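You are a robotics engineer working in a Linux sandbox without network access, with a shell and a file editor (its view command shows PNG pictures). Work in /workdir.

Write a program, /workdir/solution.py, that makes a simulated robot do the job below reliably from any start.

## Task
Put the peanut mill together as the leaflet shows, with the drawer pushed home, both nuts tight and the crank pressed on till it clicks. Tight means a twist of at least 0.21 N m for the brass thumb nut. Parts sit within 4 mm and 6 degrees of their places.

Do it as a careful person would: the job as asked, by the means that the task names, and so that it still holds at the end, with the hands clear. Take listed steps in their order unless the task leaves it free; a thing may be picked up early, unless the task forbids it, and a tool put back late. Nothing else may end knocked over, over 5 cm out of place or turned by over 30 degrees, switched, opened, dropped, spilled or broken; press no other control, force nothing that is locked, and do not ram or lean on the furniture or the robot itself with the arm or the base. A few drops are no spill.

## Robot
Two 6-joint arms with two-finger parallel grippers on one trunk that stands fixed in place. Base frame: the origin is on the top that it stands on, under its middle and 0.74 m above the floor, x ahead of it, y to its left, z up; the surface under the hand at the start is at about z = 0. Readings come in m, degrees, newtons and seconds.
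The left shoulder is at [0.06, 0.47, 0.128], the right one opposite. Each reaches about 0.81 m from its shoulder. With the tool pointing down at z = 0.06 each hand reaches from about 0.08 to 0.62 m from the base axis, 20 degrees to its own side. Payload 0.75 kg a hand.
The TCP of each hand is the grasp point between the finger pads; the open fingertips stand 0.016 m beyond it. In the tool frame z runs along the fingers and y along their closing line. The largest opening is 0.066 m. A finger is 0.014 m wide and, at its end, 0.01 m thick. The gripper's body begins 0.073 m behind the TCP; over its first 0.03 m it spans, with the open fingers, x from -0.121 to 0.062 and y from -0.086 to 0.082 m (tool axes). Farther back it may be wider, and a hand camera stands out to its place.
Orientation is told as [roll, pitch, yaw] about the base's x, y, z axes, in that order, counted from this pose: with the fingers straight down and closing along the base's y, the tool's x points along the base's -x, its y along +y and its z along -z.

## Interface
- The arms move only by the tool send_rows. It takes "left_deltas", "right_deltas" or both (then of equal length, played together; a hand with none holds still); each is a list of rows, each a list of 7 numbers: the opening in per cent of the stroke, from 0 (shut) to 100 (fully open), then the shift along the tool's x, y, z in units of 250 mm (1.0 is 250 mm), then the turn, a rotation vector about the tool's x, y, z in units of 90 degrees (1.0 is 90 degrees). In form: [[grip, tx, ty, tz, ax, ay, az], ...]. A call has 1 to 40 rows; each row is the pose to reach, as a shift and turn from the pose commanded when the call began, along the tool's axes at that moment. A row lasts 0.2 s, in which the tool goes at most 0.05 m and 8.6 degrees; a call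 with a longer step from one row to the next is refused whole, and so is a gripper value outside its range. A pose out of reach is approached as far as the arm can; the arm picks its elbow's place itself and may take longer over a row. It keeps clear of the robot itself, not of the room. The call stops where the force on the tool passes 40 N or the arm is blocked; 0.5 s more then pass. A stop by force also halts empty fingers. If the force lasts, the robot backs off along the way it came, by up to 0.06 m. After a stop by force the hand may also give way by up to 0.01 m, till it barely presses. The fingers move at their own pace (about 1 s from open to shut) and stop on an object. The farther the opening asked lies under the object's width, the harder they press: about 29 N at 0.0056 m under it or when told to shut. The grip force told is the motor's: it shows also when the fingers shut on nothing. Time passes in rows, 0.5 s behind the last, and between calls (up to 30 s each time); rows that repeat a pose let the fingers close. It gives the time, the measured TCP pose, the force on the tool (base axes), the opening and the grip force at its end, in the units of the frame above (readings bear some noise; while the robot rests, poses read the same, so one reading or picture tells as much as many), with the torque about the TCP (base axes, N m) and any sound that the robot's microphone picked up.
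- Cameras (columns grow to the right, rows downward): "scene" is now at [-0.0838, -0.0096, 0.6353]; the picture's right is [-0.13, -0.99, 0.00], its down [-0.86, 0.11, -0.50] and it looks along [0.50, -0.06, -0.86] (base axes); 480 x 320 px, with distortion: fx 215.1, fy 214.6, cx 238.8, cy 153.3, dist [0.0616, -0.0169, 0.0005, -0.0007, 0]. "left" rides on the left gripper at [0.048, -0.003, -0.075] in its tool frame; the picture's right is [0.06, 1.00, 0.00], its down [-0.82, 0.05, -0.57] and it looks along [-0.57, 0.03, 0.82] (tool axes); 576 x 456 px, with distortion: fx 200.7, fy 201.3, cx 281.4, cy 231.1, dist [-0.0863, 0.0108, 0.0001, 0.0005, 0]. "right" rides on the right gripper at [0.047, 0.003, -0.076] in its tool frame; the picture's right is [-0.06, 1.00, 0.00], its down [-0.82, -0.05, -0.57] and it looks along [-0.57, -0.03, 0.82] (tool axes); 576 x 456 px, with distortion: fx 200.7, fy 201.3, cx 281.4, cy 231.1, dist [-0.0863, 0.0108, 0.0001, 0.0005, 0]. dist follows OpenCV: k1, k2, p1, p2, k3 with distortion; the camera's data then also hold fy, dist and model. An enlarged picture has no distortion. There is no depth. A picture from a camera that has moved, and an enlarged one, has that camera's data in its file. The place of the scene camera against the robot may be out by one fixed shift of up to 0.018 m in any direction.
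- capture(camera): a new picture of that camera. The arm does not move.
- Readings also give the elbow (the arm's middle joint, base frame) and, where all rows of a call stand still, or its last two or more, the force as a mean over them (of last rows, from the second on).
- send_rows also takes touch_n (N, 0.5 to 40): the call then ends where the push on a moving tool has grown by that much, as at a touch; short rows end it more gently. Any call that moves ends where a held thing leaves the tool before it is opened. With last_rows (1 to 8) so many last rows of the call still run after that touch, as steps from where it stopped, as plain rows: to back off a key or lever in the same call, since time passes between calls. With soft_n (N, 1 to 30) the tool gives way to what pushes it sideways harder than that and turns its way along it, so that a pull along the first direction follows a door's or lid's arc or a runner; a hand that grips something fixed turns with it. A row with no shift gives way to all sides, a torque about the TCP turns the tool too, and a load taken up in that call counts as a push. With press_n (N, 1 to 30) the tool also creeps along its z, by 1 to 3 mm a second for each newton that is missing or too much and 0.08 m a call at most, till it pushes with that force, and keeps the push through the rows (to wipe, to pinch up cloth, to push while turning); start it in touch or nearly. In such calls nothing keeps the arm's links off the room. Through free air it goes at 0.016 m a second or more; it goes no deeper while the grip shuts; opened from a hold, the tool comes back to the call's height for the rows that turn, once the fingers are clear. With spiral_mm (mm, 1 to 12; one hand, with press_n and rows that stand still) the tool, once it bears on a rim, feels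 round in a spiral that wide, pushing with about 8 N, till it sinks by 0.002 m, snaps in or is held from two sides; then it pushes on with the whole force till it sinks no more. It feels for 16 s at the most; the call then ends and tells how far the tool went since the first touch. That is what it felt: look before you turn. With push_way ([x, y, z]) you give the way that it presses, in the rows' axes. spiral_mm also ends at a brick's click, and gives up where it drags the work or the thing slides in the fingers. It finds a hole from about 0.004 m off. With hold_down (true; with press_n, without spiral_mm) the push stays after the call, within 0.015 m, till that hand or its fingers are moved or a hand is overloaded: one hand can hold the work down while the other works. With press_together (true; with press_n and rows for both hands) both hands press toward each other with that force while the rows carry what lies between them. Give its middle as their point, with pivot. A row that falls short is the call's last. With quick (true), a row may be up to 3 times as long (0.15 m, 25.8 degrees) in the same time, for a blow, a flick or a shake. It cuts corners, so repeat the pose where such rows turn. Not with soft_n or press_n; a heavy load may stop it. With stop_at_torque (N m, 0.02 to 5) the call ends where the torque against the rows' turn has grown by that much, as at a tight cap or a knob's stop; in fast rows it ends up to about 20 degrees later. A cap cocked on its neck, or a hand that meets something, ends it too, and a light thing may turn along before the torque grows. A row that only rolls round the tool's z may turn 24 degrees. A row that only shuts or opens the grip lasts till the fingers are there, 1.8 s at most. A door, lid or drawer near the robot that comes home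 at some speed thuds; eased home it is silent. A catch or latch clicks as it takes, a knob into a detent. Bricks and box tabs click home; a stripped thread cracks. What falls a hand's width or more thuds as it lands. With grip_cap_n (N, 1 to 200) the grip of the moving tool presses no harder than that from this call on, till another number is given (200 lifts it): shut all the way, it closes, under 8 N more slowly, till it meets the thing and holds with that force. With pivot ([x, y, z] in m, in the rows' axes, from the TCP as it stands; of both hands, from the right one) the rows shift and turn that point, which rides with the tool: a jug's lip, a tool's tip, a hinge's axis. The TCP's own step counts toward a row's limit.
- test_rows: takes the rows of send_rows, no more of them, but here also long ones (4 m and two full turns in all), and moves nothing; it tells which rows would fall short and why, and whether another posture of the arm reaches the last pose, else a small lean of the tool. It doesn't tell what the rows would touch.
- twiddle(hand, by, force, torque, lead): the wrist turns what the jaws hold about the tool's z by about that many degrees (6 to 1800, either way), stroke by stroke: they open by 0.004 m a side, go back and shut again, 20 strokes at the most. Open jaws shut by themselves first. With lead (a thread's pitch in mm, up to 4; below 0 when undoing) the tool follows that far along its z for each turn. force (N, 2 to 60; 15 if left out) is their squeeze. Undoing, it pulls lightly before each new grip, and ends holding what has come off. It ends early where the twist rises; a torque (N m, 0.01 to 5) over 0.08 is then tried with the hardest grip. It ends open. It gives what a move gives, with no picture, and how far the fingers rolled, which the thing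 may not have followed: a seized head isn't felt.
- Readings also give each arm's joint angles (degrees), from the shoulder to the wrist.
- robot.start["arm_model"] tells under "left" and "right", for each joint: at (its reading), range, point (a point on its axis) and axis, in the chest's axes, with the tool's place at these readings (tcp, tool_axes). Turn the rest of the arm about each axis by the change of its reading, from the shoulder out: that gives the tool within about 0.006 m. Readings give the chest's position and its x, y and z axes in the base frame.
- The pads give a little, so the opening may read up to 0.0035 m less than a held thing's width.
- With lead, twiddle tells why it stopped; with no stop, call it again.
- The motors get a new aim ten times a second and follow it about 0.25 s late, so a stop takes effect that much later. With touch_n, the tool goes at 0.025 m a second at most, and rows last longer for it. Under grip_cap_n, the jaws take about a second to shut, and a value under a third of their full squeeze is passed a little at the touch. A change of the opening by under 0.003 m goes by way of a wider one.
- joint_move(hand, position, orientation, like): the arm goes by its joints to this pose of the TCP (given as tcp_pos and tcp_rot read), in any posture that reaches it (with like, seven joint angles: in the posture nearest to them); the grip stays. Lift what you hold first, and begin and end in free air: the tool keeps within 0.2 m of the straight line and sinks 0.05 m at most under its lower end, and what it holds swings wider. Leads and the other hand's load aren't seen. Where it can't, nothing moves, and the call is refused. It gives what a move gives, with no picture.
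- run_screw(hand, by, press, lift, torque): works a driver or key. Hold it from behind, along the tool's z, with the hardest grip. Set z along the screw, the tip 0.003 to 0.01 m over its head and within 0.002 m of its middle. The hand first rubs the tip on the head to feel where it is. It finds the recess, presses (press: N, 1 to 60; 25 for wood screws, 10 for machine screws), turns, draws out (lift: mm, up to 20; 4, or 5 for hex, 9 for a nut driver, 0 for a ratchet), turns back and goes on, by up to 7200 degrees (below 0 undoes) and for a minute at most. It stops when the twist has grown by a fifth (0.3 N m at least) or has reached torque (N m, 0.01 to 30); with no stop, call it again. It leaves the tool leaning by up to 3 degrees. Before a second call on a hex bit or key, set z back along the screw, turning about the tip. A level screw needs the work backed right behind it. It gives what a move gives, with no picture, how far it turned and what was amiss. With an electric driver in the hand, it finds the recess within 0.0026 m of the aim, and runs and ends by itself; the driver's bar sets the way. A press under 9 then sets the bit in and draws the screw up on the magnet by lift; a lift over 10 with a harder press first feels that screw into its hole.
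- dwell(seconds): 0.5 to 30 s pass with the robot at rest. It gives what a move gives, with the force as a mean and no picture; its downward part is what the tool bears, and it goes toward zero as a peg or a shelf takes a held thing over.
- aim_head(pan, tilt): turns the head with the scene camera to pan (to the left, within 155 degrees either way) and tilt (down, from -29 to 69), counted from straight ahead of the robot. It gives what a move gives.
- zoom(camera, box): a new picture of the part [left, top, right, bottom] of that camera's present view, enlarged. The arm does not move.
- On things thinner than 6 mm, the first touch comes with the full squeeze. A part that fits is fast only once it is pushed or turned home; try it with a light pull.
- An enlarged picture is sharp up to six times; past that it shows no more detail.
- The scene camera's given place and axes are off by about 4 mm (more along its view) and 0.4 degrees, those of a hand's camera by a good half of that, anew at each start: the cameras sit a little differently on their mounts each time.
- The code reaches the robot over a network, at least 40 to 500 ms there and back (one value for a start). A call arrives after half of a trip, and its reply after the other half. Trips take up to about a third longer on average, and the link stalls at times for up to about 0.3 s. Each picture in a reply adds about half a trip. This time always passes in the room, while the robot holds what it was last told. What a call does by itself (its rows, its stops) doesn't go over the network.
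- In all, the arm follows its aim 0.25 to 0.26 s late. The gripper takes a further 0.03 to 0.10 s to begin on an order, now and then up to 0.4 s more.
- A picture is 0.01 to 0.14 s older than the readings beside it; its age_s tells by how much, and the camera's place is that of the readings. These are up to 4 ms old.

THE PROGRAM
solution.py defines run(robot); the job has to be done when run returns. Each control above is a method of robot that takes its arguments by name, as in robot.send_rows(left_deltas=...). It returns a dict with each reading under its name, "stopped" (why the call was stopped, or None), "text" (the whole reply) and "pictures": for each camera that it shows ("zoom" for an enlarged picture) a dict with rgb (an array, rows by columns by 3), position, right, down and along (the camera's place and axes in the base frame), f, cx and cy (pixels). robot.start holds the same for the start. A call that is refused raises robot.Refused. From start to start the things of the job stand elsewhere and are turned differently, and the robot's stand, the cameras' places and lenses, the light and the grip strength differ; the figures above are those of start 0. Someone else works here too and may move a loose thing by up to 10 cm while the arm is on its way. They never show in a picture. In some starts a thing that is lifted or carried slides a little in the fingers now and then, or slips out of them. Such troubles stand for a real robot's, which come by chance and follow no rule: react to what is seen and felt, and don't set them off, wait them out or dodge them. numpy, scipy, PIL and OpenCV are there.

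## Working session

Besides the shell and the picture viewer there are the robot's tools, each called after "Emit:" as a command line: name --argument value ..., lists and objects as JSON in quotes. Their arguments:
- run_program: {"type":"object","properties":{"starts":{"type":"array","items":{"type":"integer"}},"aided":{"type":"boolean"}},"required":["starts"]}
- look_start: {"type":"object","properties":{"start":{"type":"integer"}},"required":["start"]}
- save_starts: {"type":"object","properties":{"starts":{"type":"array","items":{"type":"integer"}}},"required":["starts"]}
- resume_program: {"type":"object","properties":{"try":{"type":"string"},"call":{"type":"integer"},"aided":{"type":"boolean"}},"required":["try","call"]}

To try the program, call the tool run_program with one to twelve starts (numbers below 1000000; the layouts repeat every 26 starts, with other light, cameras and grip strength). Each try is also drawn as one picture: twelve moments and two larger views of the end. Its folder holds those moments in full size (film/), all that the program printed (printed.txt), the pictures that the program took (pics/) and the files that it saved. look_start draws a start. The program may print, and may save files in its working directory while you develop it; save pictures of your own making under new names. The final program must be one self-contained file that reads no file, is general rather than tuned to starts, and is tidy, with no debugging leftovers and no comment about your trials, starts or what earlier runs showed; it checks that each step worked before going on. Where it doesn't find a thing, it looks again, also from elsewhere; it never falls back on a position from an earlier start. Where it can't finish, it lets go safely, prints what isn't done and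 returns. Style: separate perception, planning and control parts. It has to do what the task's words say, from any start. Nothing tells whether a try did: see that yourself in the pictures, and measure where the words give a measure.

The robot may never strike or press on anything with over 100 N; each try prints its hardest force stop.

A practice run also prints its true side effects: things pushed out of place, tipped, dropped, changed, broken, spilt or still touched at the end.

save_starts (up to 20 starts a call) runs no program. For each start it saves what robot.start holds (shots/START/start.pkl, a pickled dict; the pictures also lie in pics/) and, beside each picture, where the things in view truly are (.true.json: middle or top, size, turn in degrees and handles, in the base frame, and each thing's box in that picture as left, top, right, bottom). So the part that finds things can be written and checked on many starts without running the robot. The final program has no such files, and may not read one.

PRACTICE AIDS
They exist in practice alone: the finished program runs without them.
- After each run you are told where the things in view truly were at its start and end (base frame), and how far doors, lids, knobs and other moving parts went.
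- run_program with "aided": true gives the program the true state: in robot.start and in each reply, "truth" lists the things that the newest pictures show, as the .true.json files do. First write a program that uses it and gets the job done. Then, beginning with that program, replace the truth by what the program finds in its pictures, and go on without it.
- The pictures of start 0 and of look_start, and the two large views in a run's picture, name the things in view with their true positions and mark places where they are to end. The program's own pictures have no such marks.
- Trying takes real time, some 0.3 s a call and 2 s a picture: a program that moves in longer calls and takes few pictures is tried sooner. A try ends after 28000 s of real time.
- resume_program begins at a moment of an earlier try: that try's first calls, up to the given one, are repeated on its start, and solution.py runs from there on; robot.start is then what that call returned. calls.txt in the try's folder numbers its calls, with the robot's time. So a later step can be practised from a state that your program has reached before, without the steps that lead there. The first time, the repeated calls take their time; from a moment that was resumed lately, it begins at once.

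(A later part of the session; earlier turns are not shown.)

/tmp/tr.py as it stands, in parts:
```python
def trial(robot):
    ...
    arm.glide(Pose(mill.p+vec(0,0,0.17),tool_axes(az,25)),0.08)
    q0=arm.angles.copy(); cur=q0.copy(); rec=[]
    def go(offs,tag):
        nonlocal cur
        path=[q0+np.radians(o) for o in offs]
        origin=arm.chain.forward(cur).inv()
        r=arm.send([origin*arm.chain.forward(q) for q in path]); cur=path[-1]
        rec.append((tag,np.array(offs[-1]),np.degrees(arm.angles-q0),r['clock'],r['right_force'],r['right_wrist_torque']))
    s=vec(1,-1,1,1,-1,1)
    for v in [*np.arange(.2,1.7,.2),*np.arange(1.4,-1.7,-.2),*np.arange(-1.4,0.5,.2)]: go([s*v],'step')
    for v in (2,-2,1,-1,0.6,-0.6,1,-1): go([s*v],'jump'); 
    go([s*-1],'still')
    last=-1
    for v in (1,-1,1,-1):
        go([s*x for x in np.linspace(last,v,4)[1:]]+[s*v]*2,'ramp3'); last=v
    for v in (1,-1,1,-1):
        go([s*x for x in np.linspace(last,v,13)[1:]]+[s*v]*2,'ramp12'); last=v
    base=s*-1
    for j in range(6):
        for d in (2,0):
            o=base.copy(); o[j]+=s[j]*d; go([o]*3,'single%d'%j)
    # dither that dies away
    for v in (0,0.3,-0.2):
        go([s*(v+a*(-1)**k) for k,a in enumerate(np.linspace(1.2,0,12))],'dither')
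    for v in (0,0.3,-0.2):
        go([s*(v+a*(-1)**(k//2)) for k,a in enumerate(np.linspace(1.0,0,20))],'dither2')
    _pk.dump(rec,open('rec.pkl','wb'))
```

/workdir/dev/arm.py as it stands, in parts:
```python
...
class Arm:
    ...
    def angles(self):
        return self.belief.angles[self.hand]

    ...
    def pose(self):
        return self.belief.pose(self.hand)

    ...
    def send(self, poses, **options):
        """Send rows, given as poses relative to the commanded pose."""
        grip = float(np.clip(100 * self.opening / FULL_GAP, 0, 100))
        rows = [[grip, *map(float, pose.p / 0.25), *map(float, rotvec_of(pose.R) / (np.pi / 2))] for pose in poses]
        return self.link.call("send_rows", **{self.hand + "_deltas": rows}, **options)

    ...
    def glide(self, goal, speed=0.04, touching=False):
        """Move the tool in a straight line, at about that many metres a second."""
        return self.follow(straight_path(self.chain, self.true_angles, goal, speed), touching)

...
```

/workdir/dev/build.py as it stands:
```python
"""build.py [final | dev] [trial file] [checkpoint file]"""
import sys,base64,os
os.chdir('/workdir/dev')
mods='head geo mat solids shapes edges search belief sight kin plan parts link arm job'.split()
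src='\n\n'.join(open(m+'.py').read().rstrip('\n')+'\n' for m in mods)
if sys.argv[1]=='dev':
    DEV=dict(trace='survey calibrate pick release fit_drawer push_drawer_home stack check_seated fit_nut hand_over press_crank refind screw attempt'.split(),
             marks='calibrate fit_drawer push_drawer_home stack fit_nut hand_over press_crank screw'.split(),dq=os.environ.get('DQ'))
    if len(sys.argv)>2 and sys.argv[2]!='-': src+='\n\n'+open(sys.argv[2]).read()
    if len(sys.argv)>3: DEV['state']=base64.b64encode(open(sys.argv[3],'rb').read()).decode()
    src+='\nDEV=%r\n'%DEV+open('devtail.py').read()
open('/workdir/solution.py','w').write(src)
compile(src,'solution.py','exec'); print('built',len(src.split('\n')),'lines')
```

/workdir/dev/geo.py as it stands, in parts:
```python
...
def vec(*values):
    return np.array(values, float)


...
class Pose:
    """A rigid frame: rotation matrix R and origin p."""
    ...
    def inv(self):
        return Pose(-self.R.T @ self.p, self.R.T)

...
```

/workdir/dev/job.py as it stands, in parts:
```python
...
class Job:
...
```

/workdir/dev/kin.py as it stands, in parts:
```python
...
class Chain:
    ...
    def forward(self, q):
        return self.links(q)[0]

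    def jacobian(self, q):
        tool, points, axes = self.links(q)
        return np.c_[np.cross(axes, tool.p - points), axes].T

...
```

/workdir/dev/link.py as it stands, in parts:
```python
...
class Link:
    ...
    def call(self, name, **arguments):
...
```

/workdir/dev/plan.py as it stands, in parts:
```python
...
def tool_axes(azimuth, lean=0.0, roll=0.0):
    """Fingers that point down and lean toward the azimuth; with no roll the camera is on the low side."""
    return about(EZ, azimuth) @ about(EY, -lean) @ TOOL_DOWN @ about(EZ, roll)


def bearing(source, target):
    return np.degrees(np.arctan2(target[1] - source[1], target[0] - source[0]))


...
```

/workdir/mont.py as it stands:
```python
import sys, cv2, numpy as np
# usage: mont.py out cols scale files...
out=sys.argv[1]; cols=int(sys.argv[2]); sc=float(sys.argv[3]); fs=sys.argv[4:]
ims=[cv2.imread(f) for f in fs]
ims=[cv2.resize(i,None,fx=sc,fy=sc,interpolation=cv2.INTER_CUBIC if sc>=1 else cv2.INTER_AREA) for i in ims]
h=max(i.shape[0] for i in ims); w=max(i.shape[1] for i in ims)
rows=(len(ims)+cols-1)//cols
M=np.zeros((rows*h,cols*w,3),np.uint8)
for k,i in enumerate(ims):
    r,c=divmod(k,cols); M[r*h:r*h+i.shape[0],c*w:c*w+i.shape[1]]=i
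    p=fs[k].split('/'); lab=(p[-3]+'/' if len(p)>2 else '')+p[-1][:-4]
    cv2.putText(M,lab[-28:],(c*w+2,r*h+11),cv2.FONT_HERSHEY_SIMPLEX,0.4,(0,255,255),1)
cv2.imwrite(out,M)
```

Emit:
resume_program --try "007_start0" --call 51 --aided true

```text
start 0: the program ran to its end; ended at 158 s after 0 calls; force stops 0; side effects: none; picture: runs/008_start0/film.png
truly, at the start (base frame, m): peanut mill body middle [0.223, 0.069, 0.063], turned -90.0 degrees; mill drawer middle [0.256, 0.291, 0.027], turned -88.0 degrees; grinding ring middle [0.053, -0.169, 0.015], turned -88.0 degrees; grinding spindle middle [0.157, -0.315, 0.063], turned -88.0 degrees; mill hopper middle [0.253, -0.221, 0.032], turned -88.0 degrees; hopper cover middle [0.152, -0.195, 0.017], turned -88.0 degrees; brass thumb nut middle [0.138, 0.319, 0.013], turned -88.0 degrees; brass thumb nut middle [0.14, 0.255, 0.013], turned -88.0 degrees; mill crank middle [0.065, -0.286, 0.031], turned -88.0 degrees; finished pastry roll middle [0.465, 0.44, 0.014], turned -87.0 degrees; small brown tray middle [0.495, 0.44, 0.011], turned -90.0 degrees; finished pastry roll middle [0.523, 0.44, 0.014], turned -94.0 degrees; peanut mill leaflet middle [0.507, -0.04, 0.133], turned -92.0 degrees; mill parts tray middle [0.153, -0.235, 0.017], turned -88.0 degrees; drawer tray middle [0.224, 0.289, 0.007], turned -88.0 degrees; large pastry sheet middle [0.444, -0.42, 0.016]
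truly, at the end (base frame, m): peanut mill body middle [0.223, 0.069, 0.063], turned -90.0 degrees; mill drawer middle [0.21, 0.067, 0.037], turned -90.0 degrees; grinding ring middle [0.053, -0.169, 0.015], turned -88.0 degrees; grinding spindle middle [0.157, -0.315, 0.063], turned -88.0 degrees; mill hopper middle [0.253, -0.221, 0.032], turned -88.0 degrees; hopper cover middle [0.152, -0.195, 0.017], turned -88.0 degrees; brass thumb nut middle [0.138, 0.319, 0.013], turned -88.0 degrees; brass thumb nut middle [0.14, 0.255, 0.013], turned -88.0 degrees; mill crank middle [0.065, -0.286, 0.031], turned -88.0 degrees; drawer tray middle [0.224, 0.289, 0.007], turned -88.0 degrees; finished pastry roll middle [0.465, 0.44, 0.014], turned -87.0 degrees; peanut mill leaflet middle [0.507, -0.04, 0.133], turned -92.0 degrees; small brown tray middle [0.495, 0.44, 0.011], turned -90.0 degrees; mill parts tray middle [0.153, -0.235, 0.017], turned -88.0 degrees; finished pastry roll middle [0.523, 0.44, 0.014], turned -94.0 degrees
e); setattr(cls,name,lambda self,*a,**k:f(orig,self,*a,**k))
                                                                ~^^^^^^^^^^^^^^^^^^
  File "solution.py", line 1519, in _
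    _D.start=robot.start; orig(self,robot); _D.job=self
                          ~~~~^^^^^^^^^^^^
  File "solution.py", line 1251, in __init__
    self.sight = Sight(self.link)
                 ~~~~~^^^^^^^^^^^
  File "solution.py", line 804, in __init__
    self.belief.put("scene camera", self.lenses["scene"].pose, spread(9, 0.45, 0.45))
                                    ~~~~~~~~~~~^^^^^^^^^
KeyError: 'scene'
```

```bash
cd /workdir; sed -i "s#^os.chdir('/workdir/dev')#sys.argv[2:]=[a if a=='-' else os.path.abspath(a) for a in sys.argv[2:]]; os.chdir('/workdir/dev')#" dev/build.py; python3 dev/build.py dev /tmp/tr.py runs/007_start0/ck51.bin
```

```text
built 1564 lines
```

Emit:
resume_program --try "007_start0" --call 51 --aided true

```text
start 0: the program ran to its end; ended at 201 s after 37 calls; force stops 0; side effects: none; picture: runs/009_start0/film.png
truly, at the start (base frame, m): peanut mill body middle [0.223, 0.069, 0.063], turned -90.0 degrees; mill drawer middle [0.256, 0.291, 0.027], turned -88.0 degrees; grinding ring middle [0.053, -0.169, 0.015], turned -88.0 degrees; grinding spindle middle [0.157, -0.315, 0.063], turned -88.0 degrees; mill hopper middle [0.253, -0.221, 0.032], turned -88.0 degrees; hopper cover middle [0.152, -0.195, 0.017], turned -88.0 degrees; brass thumb nut middle [0.138, 0.319, 0.013], turned -88.0 degrees; brass thumb nut middle [0.14, 0.255, 0.013], turned -88.0 degrees; mill crank middle [0.065, -0.286, 0.031], turned -88.0 degrees; finished pastry roll middle [0.465, 0.44, 0.014], turned -87.0 degrees; small brown tray middle [0.495, 0.44, 0.011], turned -90.0 degrees; finished pastry roll middle [0.523, 0.44, 0.014], turned -94.0 degrees; peanut mill leaflet middle [0.507, -0.04, 0.133], turned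 -92.0 degrees; mill parts tray middle [0.153, -0.235, 0.017], turned -88.0 degrees; drawer tray middle [0.224, 0.289, 0.007], turned -88.0 degrees; large pastry sheet middle [0.444, -0.42, 0.016]
truly, at the end (base frame, m): peanut mill body middle [0.223, 0.069, 0.063], turned -90.0 degrees; mill drawer middle [0.21, 0.067, 0.037], turned -90.0 degrees; grinding ring middle [0.053, -0.169, 0.015], turned -88.0 degrees; grinding spindle middle [0.157, -0.315, 0.063], turned -88.0 degrees; mill hopper middle [0.253, -0.221, 0.032], turned -88.0 degrees; hopper cover middle [0.152, -0.195, 0.017], turned -88.0 degrees; brass thumb nut middle [0.138, 0.319, 0.013], turned -88.0 degrees; brass thumb nut middle [0.14, 0.255, 0.013], turned -88.0 degrees; mill crank middle [0.065, -0.286, 0.031], turned -88.0 degrees; drawer tray middle [0.224, 0.289, 0.007], turned -88.0 degrees; finished pastry roll middle [0.465, 0.44, 0.014], turned -87.0 degrees; small brown tray middle [0.495, 0.44, 0.011], turned -90.0 degrees; finished pastry roll middle [0.523, 0.44, 0.014], turned -94.0 degrees; peanut mill leaflet middle [0.507, -0.04, 0.133], turned -92.0 degrees; mill parts tray middle [0.153, -0.235, 0.017], turned -88.0 degrees
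~~~~^^^^^^^^^^^^^^^^^^^^^^^^^^^^^^^^^^^^^^^^^^^^^^^^^^^^^^^^^
  File "solution.py", line 1476, in <lambda>
    orig=getattr(cls,name); setattr(cls,name,lambda self,*a,**k:f(orig,self,*a,**k))
                                                                ~^^^^^^^^^^^^^^^^^^
  File "solution.py", line 1482, in _
    _D.calls+=1; r=orig(self,name,**k)
                   ~~~~^^^^^^^^^^^^^^^
  File "solution.py", line 1134, in call
    raise Trouble(f"the robot refused a call: {refusal}") from refusal
<run_path>.Trouble: the robot refused a call: row 1 steps farther than a row can; nothing moved
```

```bash
cd /workdir; sed -i 's/for v in (2,-2,1,-1,0.6,-0.6,1,-1)/for v in (1.2,-1.2,1,-1,0.6,-0.6,1,-1)/; s/np.linspace(1.2,0,12)/np.linspace(1.0,0,12)/' /tmp/tr.py; sed -i "s/^    _pk.dump(rec,open('rec.pkl','wb'))//; s/^    s=vec(1,-1,1,1,-1,1)/    s=vec(1,-1,1,1,-1,1); import atexit/" /tmp/tr.py; python3 - <<'EOF'
s=open('/tmp/tr.py').read()
s=s.replace("; import atexit","").replace("r['right_wrist_torque']))\n","r['right_wrist_torque'])); _pk.dump(rec,open('rec.pkl','wb'))\n")
open('/tmp/tr.py','w').write(s)
EOF
python3 dev/build.py dev /tmp/tr.py runs/007_start0/ck51.bin
```

```text
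built 1564 lines
```

Emit:
resume_program --try "007_start0" --call 51

```text
start 0: the program ran to its end; ended at 274 s after 70 calls; force stops 0; side effects: none; picture: runs/010_start0/film.png
truly, at the start (base frame, m): peanut mill body middle [0.223, 0.069, 0.063], turned -90.0 degrees; mill drawer middle [0.256, 0.291, 0.027], turned -88.0 degrees; grinding ring middle [0.053, -0.169, 0.015], turned -88.0 degrees; grinding spindle middle [0.157, -0.315, 0.063], turned -88.0 degrees; mill hopper middle [0.253, -0.221, 0.032], turned -88.0 degrees; hopper cover middle [0.152, -0.195, 0.017], turned -88.0 degrees; brass thumb nut middle [0.138, 0.319, 0.013], turned -88.0 degrees; brass thumb nut middle [0.14, 0.255, 0.013], turned -88.0 degrees; mill crank middle [0.065, -0.286, 0.031], turned -88.0 degrees; finished pastry roll middle [0.465, 0.44, 0.014], turned -87.0 degrees; small brown tray middle [0.495, 0.44, 0.011], turned -90.0 degrees; finished pastry roll middle [0.523, 0.44, 0.014], turned -94.0 degrees; peanut mill leaflet middle [0.507, -0.04, 0.133], turned -92.0 degrees; mill parts tray middle [0.153, -0.235, 0.017], turned -88.0 degrees; drawer tray middle [0.224, 0.289, 0.007], turned -88.0 degrees; large pastry sheet middle [0.444, -0.42, 0.016]
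truly, at the end (base frame, m): peanut mill body middle [0.223, 0.069, 0.063], turned -90.0 degrees; mill drawer middle [0.21, 0.067, 0.037], turned -90.0 degrees; grinding ring middle [0.053, -0.169, 0.015], turned -88.0 degrees; grinding spindle middle [0.157, -0.315, 0.063], turned -88.0 degrees; mill hopper middle [0.253, -0.221, 0.032], turned -88.0 degrees; hopper cover middle [0.152, -0.195, 0.017], turned -88.0 degrees; brass thumb nut middle [0.138, 0.319, 0.013], turned -88.0 degrees; brass thumb nut middle [0.14, 0.255, 0.013], turned -88.0 degrees; mill crank middle [0.065, -0.286, 0.031], turned -88.0 degrees; drawer tray middle [0.224, 0.289, 0.007], turned -88.0 degrees; finished pastry roll middle [0.465, 0.44, 0.014], turned -87.0 degrees; peanut mill leaflet middle [0.507, -0.04, 0.133], turned -92.0 degrees; small brown tray middle [0.495, 0.44, 0.011], turned -90.0 degrees; finished pastry roll middle [0.523, 0.44, 0.014], turned -94.0 degrees; mill parts tray middle [0.153, -0.235, 0.017], turned -88.0 degrees
```

```bash
cd /workdir; python3 - <<'EOF'
import pickle,numpy as np
np.set_printoptions(suppress=True,precision=2,linewidth=200,formatter={'float':lambda x:'%5.2f'%x})
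s=np.array([1,-1,1,1,-1,1])
for t,c,q,clk,F,T in pickle.load(open('runs/010_start0/rec.pkl','rb')):
    print('%-7s'%t,'%5.1f'%(c*s)[0] if not t.startswith('single') else '%5.1f'%(c*s)[int(t[-1])],q*s,np.round(F).astype(int))
EOF
```

```text
step      0.2 [ 0.32  0.05  0.11 -0.01  0.16  0.02] [2 8 1]
step      0.4 [ 0.34  0.23  0.30  0.40  0.37 -0.07] [2 8 0]
step      0.6 [ 0.61  0.29  0.32  0.66  0.34 -0.04] [2 6 1]
step      0.8 [ 1.06  0.84  1.13  0.45  1.19  0.45] [2 8 2]
step      1.0 [ 1.11  1.01  1.27  0.56  1.38  0.62] [3 7 0]
step      1.2 [ 1.40  1.04  1.26  0.79  1.35  0.95] [2 7 1]
step      1.4 [ 1.45  1.15  1.27  1.24  1.38  0.95] [1 6 1]
step      1.6 [ 1.53  1.27  1.28  1.61  1.37  0.93] [3 8 0]
step      1.4 [ 1.60  1.48  1.72  1.52  1.80  0.93] [3 8 1]
step      1.2 [ 1.59  1.55  1.83  1.34  1.63  0.93] [ 0  1 -2]
step      1.0 [ 1.56  1.58  1.81  0.92  1.37  0.86] [ 0 -1 -2]
step      0.8 [ 1.45  1.60  1.79  0.91  1.22  0.67] [ 0 -2 -2]
step      0.6 [ 1.17  1.59  1.52  0.90  1.05  0.25] [-2 -3 -2]
step      0.4 [ 1.10  1.58  0.99  0.38  0.62  0.17] [-2 -6 -2]
step      0.2 [ 0.81  1.43  0.81  0.41  0.48 -0.11] [-2 -6 -2]
step      0.0 [ 0.55  1.27  0.67  0.50  0.09 -0.56] [-3 -6 -1]
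step     -0.2 [ 0.50  1.22  0.67 -0.20  0.25 -0.64] [-2 -5 -1]
step     -0.4 [ 0.26  1.04  0.60 -0.41 -0.04 -0.58] [-2 -8 -1]
step     -0.6 [ 0.04  0.76  0.19 -0.50 -0.28 -0.82] [-3 -6 -1]
step     -0.8 [-0.38  0.61  0.10 -0.31 -0.31 -1.30] [-3 -6 -1]
step     -1.0 [-0.40  0.21 -0.42 -0.88 -0.82 -1.51] [-3 -7 -2]
step     -1.2 [-0.55  0.12 -0.51 -0.97 -0.92 -1.52] [-3 -6 -2]
step     -1.4 [-0.86 -0.34 -1.22 -0.88 -1.56 -2.03] [-3 -8 -1]
step     -1.6 [-0.88 -0.39 -1.29 -1.52 -1.44 -2.04] [-2 -1  0]
step     -1.4 [-0.89 -0.34 -1.16 -1.44 -1.28 -1.99] [0 0 1]
step     -1.2 [-0.88 -0.34 -1.17 -1.46 -1.29 -1.69] [1 0 0]
step     -1.0 [-0.89 -0.41 -1.22 -1.09 -0.88 -1.68] [2 4 1]
step     -0.8 [-0.69 -0.36 -0.91 -1.11 -0.63 -1.39] [2 5 1]
step     -0.6 [-0.48 -0.36 -0.60 -1.00 -0.43 -0.98] [2 5 1]
step     -0.4 [-0.41 -0.33 -0.30 -0.18  0.02 -0.94] [3 7 2]
step     -0.2 [-0.19 -0.28 -0.15 -0.31  0.02 -0.85] [4 7 1]
step     -0.0 [ 0.03 -0.14  0.22 -0.20  0.35 -0.43] [2 4 0]
step      0.2 [ 0.20 -0.15  0.14  0.02  0.29 -0.29] [4 7 0]
step      0.4 [ 0.29  0.16  0.38  0.42  0.72 -0.13] [4 8 1]
jump      1.2 [ 1.10  1.01  1.28  1.10  1.38 -0.02] [3 7 1]
jump     -1.2 [-1.04 -0.01 -0.28 -0.48 -0.57 -1.83] [-3 -7 -2]
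jump      1.0 [ 0.86  0.68  0.91  1.10  1.13 -0.24] [2 8 1]
jump     -1.0 [-0.53  0.07 -0.42 -0.66 -0.68 -1.36] [-2 -8 -2]
jump      0.6 [ 0.31  0.34  0.55  0.82  0.81 -0.68] [3 8 1]
jump     -0.6 [-0.01  0.25  0.17 -0.05 -0.19 -0.81] [-2 -4 -3]
jump      1.0 [ 1.15  0.55  0.37  0.68  0.54  0.34] [2 8 0]
jump     -1.0 [-0.56  0.24 -0.23 -0.68 -0.37 -1.28] [-2 -6 -2]
still    -1.0 [-0.57  0.19 -0.34 -0.79 -0.42 -1.24] [-2 -6 -2]
ramp3     1.0 [ 1.05  0.67  0.71  1.01  0.85 -0.01] [2 7 1]
ramp3    -1.0 [-0.57  0.15 -0.50 -0.80 -0.84 -1.24] [-2 -3  0]
ramp3     1.0 [ 1.08  0.76  0.74  0.83  0.99  0.20] [2 8 1]
ramp3    -1.0 [-0.45  0.23 -0.25 -0.74 -0.57 -1.16] [-3 -8 -2]
ramp12    1.0 [ 1.21  0.92  1.17  0.51  1.37  0.74] [2 8 1]
ramp12   -1.0 [-0.44  0.52  0.06 -0.49 -0.45 -1.55] [-2 -5 -1]
ramp12    1.0 [ 1.20  0.85  1.03  0.75  1.10  0.62] [3 7 1]
ramp12   -1.0 [-0.47  0.29 -0.13 -0.64 -0.41 -1.41] [-2 -3  0]
single0   1.0 [ 1.12  0.26 -0.18 -0.88 -0.42 -1.49] [-1 -3 -1]
single0  -1.0 [-0.62  0.22 -0.27 -0.82 -0.57 -1.64] [ 0 -5 -2]
single1   1.0 [-0.64  0.59 -0.45 -0.74 -0.83 -1.61] [ 0  2 -3]
single1  -1.0 [-0.62  0.12 -0.63 -1.05 -0.92 -1.54] [-2 -6  0]
single2   1.0 [-0.65  0.14  1.00 -0.97 -0.52 -1.62] [0 1 1]
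single2  -1.0 [-0.61  0.05  0.36 -1.07 -0.37 -1.53] [-1 -4 -2]
single3   1.0 [-0.62  0.04 -0.14  0.65 -0.60 -1.42] [ 0 -6 -1]
single3  -1.0 [-0.61  0.05 -0.38 -0.99 -0.82 -1.47] [-1 -4 -1]
single4   1.0 [-0.63  0.10 -0.41 -0.92  1.21 -1.49] [-2 -5 -1]
single4  -1.0 [-0.63  0.05 -0.50 -0.92 -0.83 -1.43] [-2 -4 -1]
single5   1.0 [-0.59  0.04 -0.50 -0.98 -0.64  0.38] [ 0 -1  0]
single5  -1.0 [-0.61  0.06 -0.47 -0.91 -0.62 -0.95] [0 0 0]
dither    0.0 [ 0.31  0.24  0.56  0.16  0.62 -0.63] [2 5 1]
dither    0.3 [ 0.64  0.65  0.75  0.37  0.50 -0.24] [-1 -2 -2]
dither   -0.2 [ 0.12  0.66  0.30  0.02  0.13 -0.72] [ 0 -1  0]
dither2   0.0 [ 0.26  0.86  0.46  0.21  0.40 -0.51] [1 0 1]
dither2   0.3 [ 0.65  0.75  0.58  0.39  0.74 -0.06] [ 0  1 -1]
dither2  -0.2 [ 0.17  0.39  0.07 -0.40  0.08 -0.39] [ 0 -1  0]
```

```bash
cd /workdir; cat > /tmp/tr.py <<'EOF'
def trial(robot):
    job=Job(robot); arm=job.arms['right']; mill=job.belief.pose('body')
    az=bearing(arm.chain.shoulder,mill.p)
    arm.glide(Pose(mill.p+vec(-0.02,-0.06,0.19),tool_axes(az,20)),0.08)
    q0=arm.angles.copy(); cur=q0.copy(); rec=[]
    def note(tag,r):
        rec.append((tag,cur.copy(),arm.angles.copy(),r['clock'],r['right_force'],arm.chain.jacobian(cur))); _pk.dump(rec,open('rec.pkl','wb'))
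    def go(offs,tag,**k):
        nonlocal cur
        path=[q0+np.radians(o) for o in offs]
        origin=arm.chain.forward(cur).inv()
        r=arm.send([origin*arm.chain.forward(q) for q in path],**k); cur=path[-1]; note(tag,r)
    s=vec(1,1,-1,1,-1,1)*vec(.7,.7,1,1,1,1.3)
    last=0
    def sweep(tag,n,rep,dw=False,**k):
        nonlocal last
        for v in [*range(last+1,6),*range(4,-6,-1)]:
            go([s*x for x in np.linspace(last,v,n+1)[1:]]+[s*v]*rep,tag,**k); last=v
            if dw: note('dwell',job.link.call('dwell',seconds=1.0))
    last=-1
    sweep('one',1,0); sweep('one',1,0,True); sweep('rep',1,6); sweep('ramp',7,0); sweep('touch',1,0,touch_n=25)
EOF
python3 dev/build.py dev /tmp/tr.py runs/007_start0/ck51.bin
```

```text
built 1555 lines
```

Emit:
resume_program --try "007_start0" --call 51

```text
start 0: the program ran to its end; ended at 358 s after 117 calls; force stops 0; side effects: none; picture: runs/011_start0/film.png
truly, at the start (base frame, m): peanut mill body middle [0.223, 0.069, 0.063], turned -90.0 degrees; mill drawer middle [0.256, 0.291, 0.027], turned -88.0 degrees; grinding ring middle [0.053, -0.169, 0.015], turned -88.0 degrees; grinding spindle middle [0.157, -0.315, 0.063], turned -88.0 degrees; mill hopper middle [0.253, -0.221, 0.032], turned -88.0 degrees; hopper cover middle [0.152, -0.195, 0.017], turned -88.0 degrees; brass thumb nut middle [0.138, 0.319, 0.013], turned -88.0 degrees; brass thumb nut middle [0.14, 0.255, 0.013], turned -88.0 degrees; mill crank middle [0.065, -0.286, 0.031], turned -88.0 degrees; finished pastry roll middle [0.465, 0.44, 0.014], turned -87.0 degrees; small brown tray middle [0.495, 0.44, 0.011], turned -90.0 degrees; finished pastry roll middle [0.523, 0.44, 0.014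], turned -94.0 degrees; peanut mill leaflet middle [0.507, -0.04, 0.133], turned -92.0 degrees; mill parts tray middle [0.153, -0.235, 0.017], turned -88.0 degrees; drawer tray middle [0.224, 0.289, 0.007], turned -88.0 degrees; large pastry sheet middle [0.444, -0.42, 0.016]
truly, at the end (base frame, m): peanut mill body middle [0.223, 0.069, 0.063], turned -90.0 degrees; mill drawer middle [0.21, 0.067, 0.037], turned -90.0 degrees; grinding ring middle [0.053, -0.169, 0.015], turned -88.0 degrees; grinding spindle middle [0.157, -0.315, 0.063], turned -88.0 degrees; mill hopper middle [0.253, -0.221, 0.032], turned -88.0 degrees; hopper cover middle [0.152, -0.195, 0.017], turned -88.0 degrees; brass thumb nut middle [0.138, 0.319, 0.013], turned -88.0 degrees; brass thumb nut middle [0.14, 0.255, 0.013], turned -88.0 degrees; mill crank middle [0.065, -0.286, 0.031], turned -88.0 degrees; drawer tray middle [0.224, 0.289, 0.007], turned -88.0 degrees; mill parts tray middle [0.153, -0.235, 0.017], turned -88.0 degrees; finished pastry roll middle [0.465, 0.44, 0.014], turned -87.0 degrees; peanut mill leaflet middle [0.507, -0.04, 0.133], turned -92.0 degrees; small brown tray middle [0.495, 0.44, 0.011], turned -90.0 degrees; finished pastry roll middle [0.523, 0.44, 0.014], turned -94.0 degrees
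```

```bash
cd /workdir; python3 - <<'EOF'
import pickle,numpy as np
np.set_printoptions(suppress=True,precision=2,linewidth=200,formatter={'float':lambda x:'%5.2f'%x})
R=pickle.load(open('runs/011_start0/rec.pkl','rb'))
prev=None
for t,c,q,clk,F,J in R:
    e=J@(q-c)
    if t=='dwell': print('      dwell d',np.degrees(q-prev)) if np.abs(np.degrees(q-prev)).max()>.03 else None
    else: print('%-5s'%t,'%5.1f'%np.degrees(c-R[0][1])[3],np.degrees(q-c),np.round(e[:3]*1000,1),np.round(np.degrees(e[3:]),1))
    prev=q
EOF
```

```text
one     0.0 [ 0.01 -0.01 -0.01 -0.00  0.02  0.01] [-0.10  0.00  0.10] [ 0.00 -0.00 -0.00]
one     1.0 [ 0.03 -0.75  1.01  0.20 -0.08 -0.67] [-2.10 -3.80  0.30] [-0.20  0.00  0.60]
one     2.0 [ 0.04 -1.13  0.59  0.14  0.33 -0.80] [-2.10 -4.00  5.90] [ 0.20 -0.20  0.80]
one     3.0 [ 0.13 -1.31  0.87 -0.17  0.05 -0.48] [-1.90 -4.40  6.10] [ 0.30 -0.40  0.60]
one     4.0 [-0.04 -1.42  1.23  0.13 -0.25 -0.72] [-1.30 -5.00  5.30] [ 0.40 -0.30  0.60]
one     5.0 [ 0.18 -1.21  0.89 -0.35 -0.13 -0.37] [-1.60 -3.90  5.40] [ 0.30 -0.60  0.50]
one     4.0 [ 0.73 -0.50 -0.03  0.37 -0.23 -0.05] [-7.50  2.10  5.20] [ 0.80  0.10  0.70]
one     3.0 [ 0.67  0.21 -0.09  0.46 -0.10 -0.06] [-7.00  2.80 -1.10] [ 0.10  0.40  0.70]
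one     2.0 [ 0.40  0.01  0.06  0.70 -0.25 -0.27] [-5.40  2.20 -0.00] [ 0.40  0.50  0.60]
one     1.0 [ 0.42 -0.07  0.06  0.56 -0.34 -0.37] [-5.00  2.40  0.60] [ 0.50  0.30  0.70]
one     0.0 [ 0.42 -0.05  0.00  0.58 -0.35 -0.32] [-4.90  2.70  0.80] [ 0.50  0.30  0.70]
one    -1.0 [ 0.34 -0.03  0.06  0.64 -0.54 -0.32] [-4.20  3.00  0.40] [ 0.60  0.40  0.60]
one    -2.0 [ 0.37  0.15 -0.18  0.76 -0.23 -0.21] [-4.70  3.40  0.10] [ 0.50  0.60  0.50]
one    -3.0 [ 0.29 -0.09 -0.01  0.67 -0.40 -0.17] [-3.80  2.80  1.10] [ 0.70  0.40  0.40]
one    -4.0 [ 0.43  0.25 -0.56  0.65  0.03 -0.12] [-4.40  4.20  1.20] [ 0.50  0.50  0.50]
one    -5.0 [ 0.43 -0.22  0.24  0.65 -0.55 -0.30] [-5.00  2.80  0.50] [ 0.70  0.40  0.70]
one    -4.0 [-0.17 -0.91  0.92  0.09 -0.11 -0.80] [-0.50 -4.30  1.90] [ 0.00 -0.10  0.60]
      dwell d [ 0.03 -0.02 -0.07  0.12 -0.10 -0.00]
one    -3.0 [-0.09 -1.34  0.74  0.22  0.13 -0.68] [-1.50 -4.40  6.50] [ 0.40 -0.10  0.50]
      dwell d [ 0.02 -0.02  0.03  0.01 -0.20  0.03]
one    -2.0 [-0.32 -1.30  0.76  0.43  0.11 -1.04] [-0.30 -4.80  6.00] [ 0.40  0.00  0.60]
      dwell d [ 0.09  0.08 -0.12 -0.05 -0.06  0.20]
one    -1.0 [-0.07 -1.06  0.59 -0.11  0.14 -0.70] [-0.30 -3.90  5.30] [ 0.20 -0.40  0.60]
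      dwell d [-0.01 -0.00  0.00  0.23 -0.19 -0.10]
one     0.0 [-0.06 -1.20  0.76  0.13  0.05 -0.67] [-1.20 -4.10  5.60] [ 0.40 -0.20  0.60]
      dwell d [ 0.01 -0.02 -0.03 -0.00 -0.16  0.01]
one     1.0 [-0.01 -1.27  0.91  0.02  0.04 -0.72] [-1.40 -4.60  5.30] [ 0.30 -0.30  0.70]
      dwell d [ 0.03  0.02 -0.07 -0.01 -0.06  0.03]
one     2.0 [ 0.03 -1.20  0.66  0.08  0.23 -0.88] [-1.80 -4.10  6.10] [ 0.30 -0.30  0.90]
      dwell d [-0.02  0.09 -0.14  0.29 -0.15 -0.06]
one     3.0 [-0.01 -1.21  0.78  0.11 -0.06 -0.74] [-1.30 -3.70  6.00] [ 0.50 -0.30  0.70]
      dwell d [ 0.03  0.00 -0.07  0.05 -0.05  0.09]
one     4.0 [ 0.22 -1.38  0.93 -0.25  0.02 -0.47] [-2.50 -4.50  6.40] [ 0.30 -0.50  0.70]
      dwell d [ 0.00  0.02 -0.05  0.10 -0.08 -0.06]
one     5.0 [ 0.08 -1.34  0.97  0.04 -0.11 -0.64] [-2.00 -4.30  6.10] [ 0.40 -0.40  0.60]
      dwell d [-0.01  0.06 -0.10  0.12  0.03 -0.06]
one     4.0 [ 0.80 -0.55  0.17  0.11 -0.46  0.11] [-7.30  2.00  4.60] [ 0.80 -0.10  0.60]
      dwell d [-0.02 -0.08  0.12 -0.14  0.29 -0.01]
one     3.0 [ 0.78  0.06  0.08  0.24 -0.33  0.21] [-7.30  2.80 -0.60] [ 0.30  0.30  0.50]
      dwell d [-0.03 -0.05  0.07 -0.03  0.29 -0.08]
one     2.0 [ 0.58 -0.08  0.28  0.48 -0.49  0.08] [-6.30  2.30 -0.40] [ 0.40  0.40  0.40]
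      dwell d [ 0.04 -0.04  0.05 -0.38  0.11  0.03]
one     1.0 [ 0.50  0.18 -0.06  0.39 -0.27 -0.12] [-5.00  2.90 -0.90] [ 0.20  0.30  0.60]
      dwell d [-0.02 -0.05  0.08  0.01 -0.02 -0.03]
one     0.0 [ 0.50  0.03  0.03  0.59 -0.36 -0.06] [-5.60  2.90 -0.00] [ 0.50  0.40  0.50]
      dwell d [-0.05 -0.08  0.15  0.02 -0.07 -0.05]
one    -1.0 [ 0.58  0.18 -0.07  0.33 -0.32  0.02] [-5.20  3.30 -0.80] [ 0.30  0.30  0.50]
      dwell d [-0.00 -0.04  0.06 -0.08  0.08 -0.07]
one    -2.0 [ 0.54  0.09  0.09  0.50 -0.56  0.06] [-5.30  3.60 -0.80] [ 0.50  0.40  0.40]
      dwell d [-0.03 -0.07  0.11  0.01 -0.05 -0.03]
one    -3.0 [ 0.50  0.10  0.18  0.34 -0.80 -0.02] [-4.20  3.80 -1.20] [ 0.60  0.10  0.50]
      dwell d [ 0.01 -0.10  0.18 -0.13  0.11  0.05]
one    -4.0 [ 0.46 -0.07  0.41  0.43 -0.74  0.03] [-4.50  2.60 -1.40] [ 0.50  0.30  0.40]
      dwell d [-0.02 -0.01 -0.02 -0.03  0.43 -0.04]
one    -5.0 [ 0.34  0.03  0.15  0.61 -0.80 -0.06] [-3.70  3.80 -0.80] [ 0.80  0.30  0.40]
      dwell d [-0.07 -0.02 -0.01  0.01  0.12 -0.09]
rep    -4.0 [-0.44 -0.79  0.77  0.52 -0.13 -0.92] [ 0.50 -3.90  1.80] [ 0.20  0.30  0.40]
rep    -3.0 [-0.18 -1.13  0.85  0.32 -0.29 -0.68] [-0.80 -3.40  4.30] [ 0.60 -0.00  0.50]
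rep    -2.0 [-0.22 -1.10  0.81  0.32 -0.14 -0.99] [-0.50 -3.80  4.30] [ 0.40 -0.10  0.70]
rep    -1.0 [-0.04 -1.17  0.73  0.21  0.01 -0.80] [-1.60 -3.70  5.40] [ 0.40 -0.20  0.70]
rep     0.0 [-0.01 -1.12  0.66  0.22  0.06 -0.66] [-1.80 -3.50  5.40] [ 0.40 -0.10  0.60]
rep     1.0 [-0.07 -1.10  0.60  0.22 -0.02 -0.77] [-1.10 -3.10  5.90] [ 0.50 -0.20  0.60]
rep     2.0 [ 0.10 -1.34  0.96 -0.10 -0.04 -0.66] [-1.90 -4.50  5.70] [ 0.30 -0.50  0.70]
rep     3.0 [-0.12 -1.15  0.89  0.40 -0.02 -0.97] [-1.30 -4.20  4.80] [ 0.30 -0.10  0.70]
rep     4.0 [ 0.12 -1.11  0.79 -0.00  0.08 -0.57] [-2.20 -3.90  4.90] [ 0.20 -0.30  0.60]
rep     5.0 [-0.09 -1.13  0.91  0.31 -0.04 -1.00] [-1.20 -4.20  4.60] [ 0.30 -0.20  0.80]
rep     4.0 [ 0.61 -0.40  0.18  0.22 -0.41 -0.09] [-6.00  1.70  3.10] [ 0.70  0.00  0.60]
rep     3.0 [ 0.68  0.11  0.17  0.46 -0.26 -0.07] [-7.20  2.30 -1.70] [ 0.10  0.40  0.70]
rep     2.0 [ 0.65  0.18  0.08  0.14 -0.23  0.03] [-5.90  2.30 -1.80] [ 0.00  0.20  0.60]
rep     1.0 [ 0.51  0.22 -0.12  0.42 -0.05 -0.20] [-5.40  2.50 -1.10] [ 0.10  0.30  0.70]
rep     0.0 [ 0.53  0.27 -0.31  0.54  0.04 -0.20] [-5.60  3.10 -0.40] [ 0.10  0.50  0.70]
rep    -1.0 [ 0.39 -0.02  0.13  0.32 -0.34 -0.25] [-3.90  1.90 -0.40] [ 0.30  0.20  0.60]
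rep    -2.0 [ 0.45  0.05  0.08  0.55 -0.31 -0.14] [-5.00  2.60 -0.60] [ 0.30  0.40  0.50]
rep    -3.0 [ 0.45  0.04  0.02  0.30 -0.28  0.02] [-4.10  2.50 -0.20] [ 0.30  0.20  0.40]
rep    -4.0 [ 0.51  0.08 -0.07  0.50 -0.22 -0.37] [-5.00  3.10 -0.10] [ 0.30  0.30  0.80]
rep    -5.0 [ 0.58 -0.07  0.07  0.54 -0.40  0.16] [-5.60  3.40  0.30] [ 0.60  0.40  0.40]
ramp   -4.0 [-0.09 -0.81  0.89  0.23 -0.14 -0.58] [-1.40 -3.60  1.30] [ 0.10  0.10  0.50]
ramp   -3.0 [-0.06 -1.18  0.82  0.14 -0.00 -0.43] [-1.40 -4.10  4.70] [ 0.30 -0.10  0.30]
ramp   -2.0 [-0.19 -1.15  0.79  0.32 -0.27 -0.95] [-0.60 -3.30  5.00] [ 0.60 -0.10  0.70]
ramp   -1.0 [-0.15 -1.17  0.81  0.14 -0.18 -0.88] [-0.40 -3.80  5.10] [ 0.50 -0.30  0.70]
ramp    0.0 [-0.18 -1.26  0.87  0.35  0.00 -0.79] [-1.00 -4.50  5.50] [ 0.40 -0.00  0.50]
ramp    1.0 [-0.06 -1.24  1.07  0.22 -0.36 -0.48] [-1.40 -3.80  4.50] [ 0.50 -0.10  0.40]
ramp    2.0 [-0.10 -1.12  0.64  0.16  0.26 -0.86] [-0.90 -4.30  5.50] [ 0.20 -0.20  0.70]
ramp    3.0 [-0.06 -1.13  0.77  0.09 -0.12 -0.69] [-0.70 -3.60  5.50] [ 0.50 -0.30  0.60]
ramp    4.0 [ 0.16 -1.22  0.78 -0.17  0.30 -0.35] [-2.20 -4.70  5.60] [ 0.10 -0.30  0.50]
ramp    5.0 [-0.06 -1.27  0.89 -0.03 -0.01 -0.45] [-0.50 -4.60  5.90] [ 0.40 -0.30  0.30]
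ramp    4.0 [ 0.64 -0.56  0.57  0.23 -0.76  0.08] [-6.30  1.30  2.50] [ 0.80  0.10  0.50]
ramp    3.0 [ 0.80  0.07  0.13  0.26 -0.58  0.11] [-7.40  3.50 -0.70] [ 0.40  0.20  0.60]
ramp    2.0 [ 0.60 -0.13  0.50  0.32 -0.56  0.26] [-6.20  1.60 -1.30] [ 0.30  0.30  0.30]
ramp    1.0 [ 0.73 -0.05  0.38  0.26 -0.59  0.23] [-6.80  2.50 -1.30] [ 0.30  0.20  0.50]
ramp    0.0 [ 0.43 -0.06  0.25  0.58 -0.39 -0.31] [-5.20  1.90 -0.60] [ 0.30  0.40  0.70]
ramp   -1.0 [ 0.58 -0.04  0.17  0.40 -0.44 -0.19] [-5.70  2.80 -0.30] [ 0.40  0.20  0.70]
ramp   -2.0 [ 0.49 -0.15  0.26  0.60 -0.09 -0.04] [-6.00  1.20 -0.30] [ 0.20  0.60  0.50]
ramp   -3.0 [ 0.61 -0.12  0.28  0.43 -0.47 -0.06] [-5.90  2.60 -0.30] [ 0.40  0.30  0.60]
ramp   -4.0 [ 0.71 -0.01  0.12  0.34 -0.52  0.01] [-6.00  3.80 -0.30] [ 0.50  0.20  0.70]
ramp   -5.0 [ 0.65 -0.04 -0.01  0.43 -0.46  0.27] [-5.60  4.00  0.60] [ 0.70  0.30  0.40]
touch  -4.0 [-0.06 -0.76  0.90  0.12 -0.21 -0.50] [-1.20 -3.40  0.90] [ 0.00 -0.00  0.40]
touch  -3.0 [-0.03 -1.22  0.74  0.05  0.10 -0.47] [-1.40 -4.20  5.40] [ 0.30 -0.20  0.40]
touch  -2.0 [-0.18 -1.46  1.03  0.16 -0.12 -1.09] [-0.70 -5.10  6.00] [ 0.40 -0.30  0.80]
touch  -1.0 [-0.17 -1.39  0.98  0.24  0.17 -0.94] [-1.20 -5.60  5.50] [ 0.20 -0.10  0.70]
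touch   0.0 [-0.13 -1.43  1.13  0.26 -0.09 -0.80] [-1.40 -5.30  5.40] [ 0.40 -0.10  0.60]
touch   1.0 [-0.01 -1.38  1.05  0.02 -0.00 -0.43] [-1.60 -5.10  5.40] [ 0.30 -0.20  0.40]
touch   2.0 [ 0.02 -1.05  0.60 -0.03  0.15 -0.85] [-1.20 -3.60  5.30] [ 0.20 -0.40  0.80]
touch   3.0 [-0.10 -1.01  0.69  0.05  0.04 -0.78] [-0.30 -3.80  4.50] [ 0.20 -0.30  0.60]
touch   4.0 [-0.08 -1.03  0.80  0.17 -0.23 -0.59] [-0.60 -3.20  4.60] [ 0.50 -0.20  0.40]
touch   5.0 [-0.16 -1.13  0.68  0.06  0.21 -0.84] [ 0.20 -4.50  5.70] [ 0.20 -0.40  0.60]
touch   4.0 [ 0.59 -0.43 -0.05  0.35 -0.19  0.02] [-6.20  1.80  4.60] [ 0.70  0.20  0.50]
touch   3.0 [ 0.53  0.07  0.01  0.53 -0.17 -0.05] [-6.10  2.20 -0.40] [ 0.20  0.50  0.50]
touch   2.0 [ 0.55  0.24 -0.25  0.62 -0.06 -0.27] [-6.20  3.20 -0.30] [ 0.20  0.50  0.70]
touch   1.0 [ 0.65  0.04  0.00  0.22 -0.19 -0.18] [-6.00  2.50 -0.20] [ 0.20  0.10  0.80]
touch   0.0 [ 0.64 -0.15  0.32  0.24 -0.07  0.13] [-6.40  0.80 -0.60] [-0.00  0.30  0.50]
touch  -1.0 [ 0.48 -0.08  0.25  0.48 -0.58 -0.12] [-5.10  2.60 -0.30] [ 0.50  0.30  0.60]
touch  -2.0 [ 0.68 -0.03 -0.00  0.62 -0.24 -0.05] [-7.00  3.30  0.50] [ 0.50  0.50  0.70]
touch  -3.0 [ 0.54 -0.15  0.04  0.77 -0.18 -0.26] [-6.40  2.70  1.10] [ 0.50  0.60  0.70]
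touch  -4.0 [ 0.70 -0.12  0.13  0.36 -0.32 -0.13] [-6.20  3.00  0.40] [ 0.40  0.20  0.80]
touch  -5.0 [ 0.65 -0.20  0.16  0.59 -0.18 -0.20] [-6.70  2.50  0.70] [ 0.40  0.40  0.80]
```

```bash
cd /workdir/runs/007_start0; python3 ../../mont.py /tmp/m.png 2 0.9 v051.jpg v060.jpg v094.jpg v101.jpg
```

```text
(no output)
```

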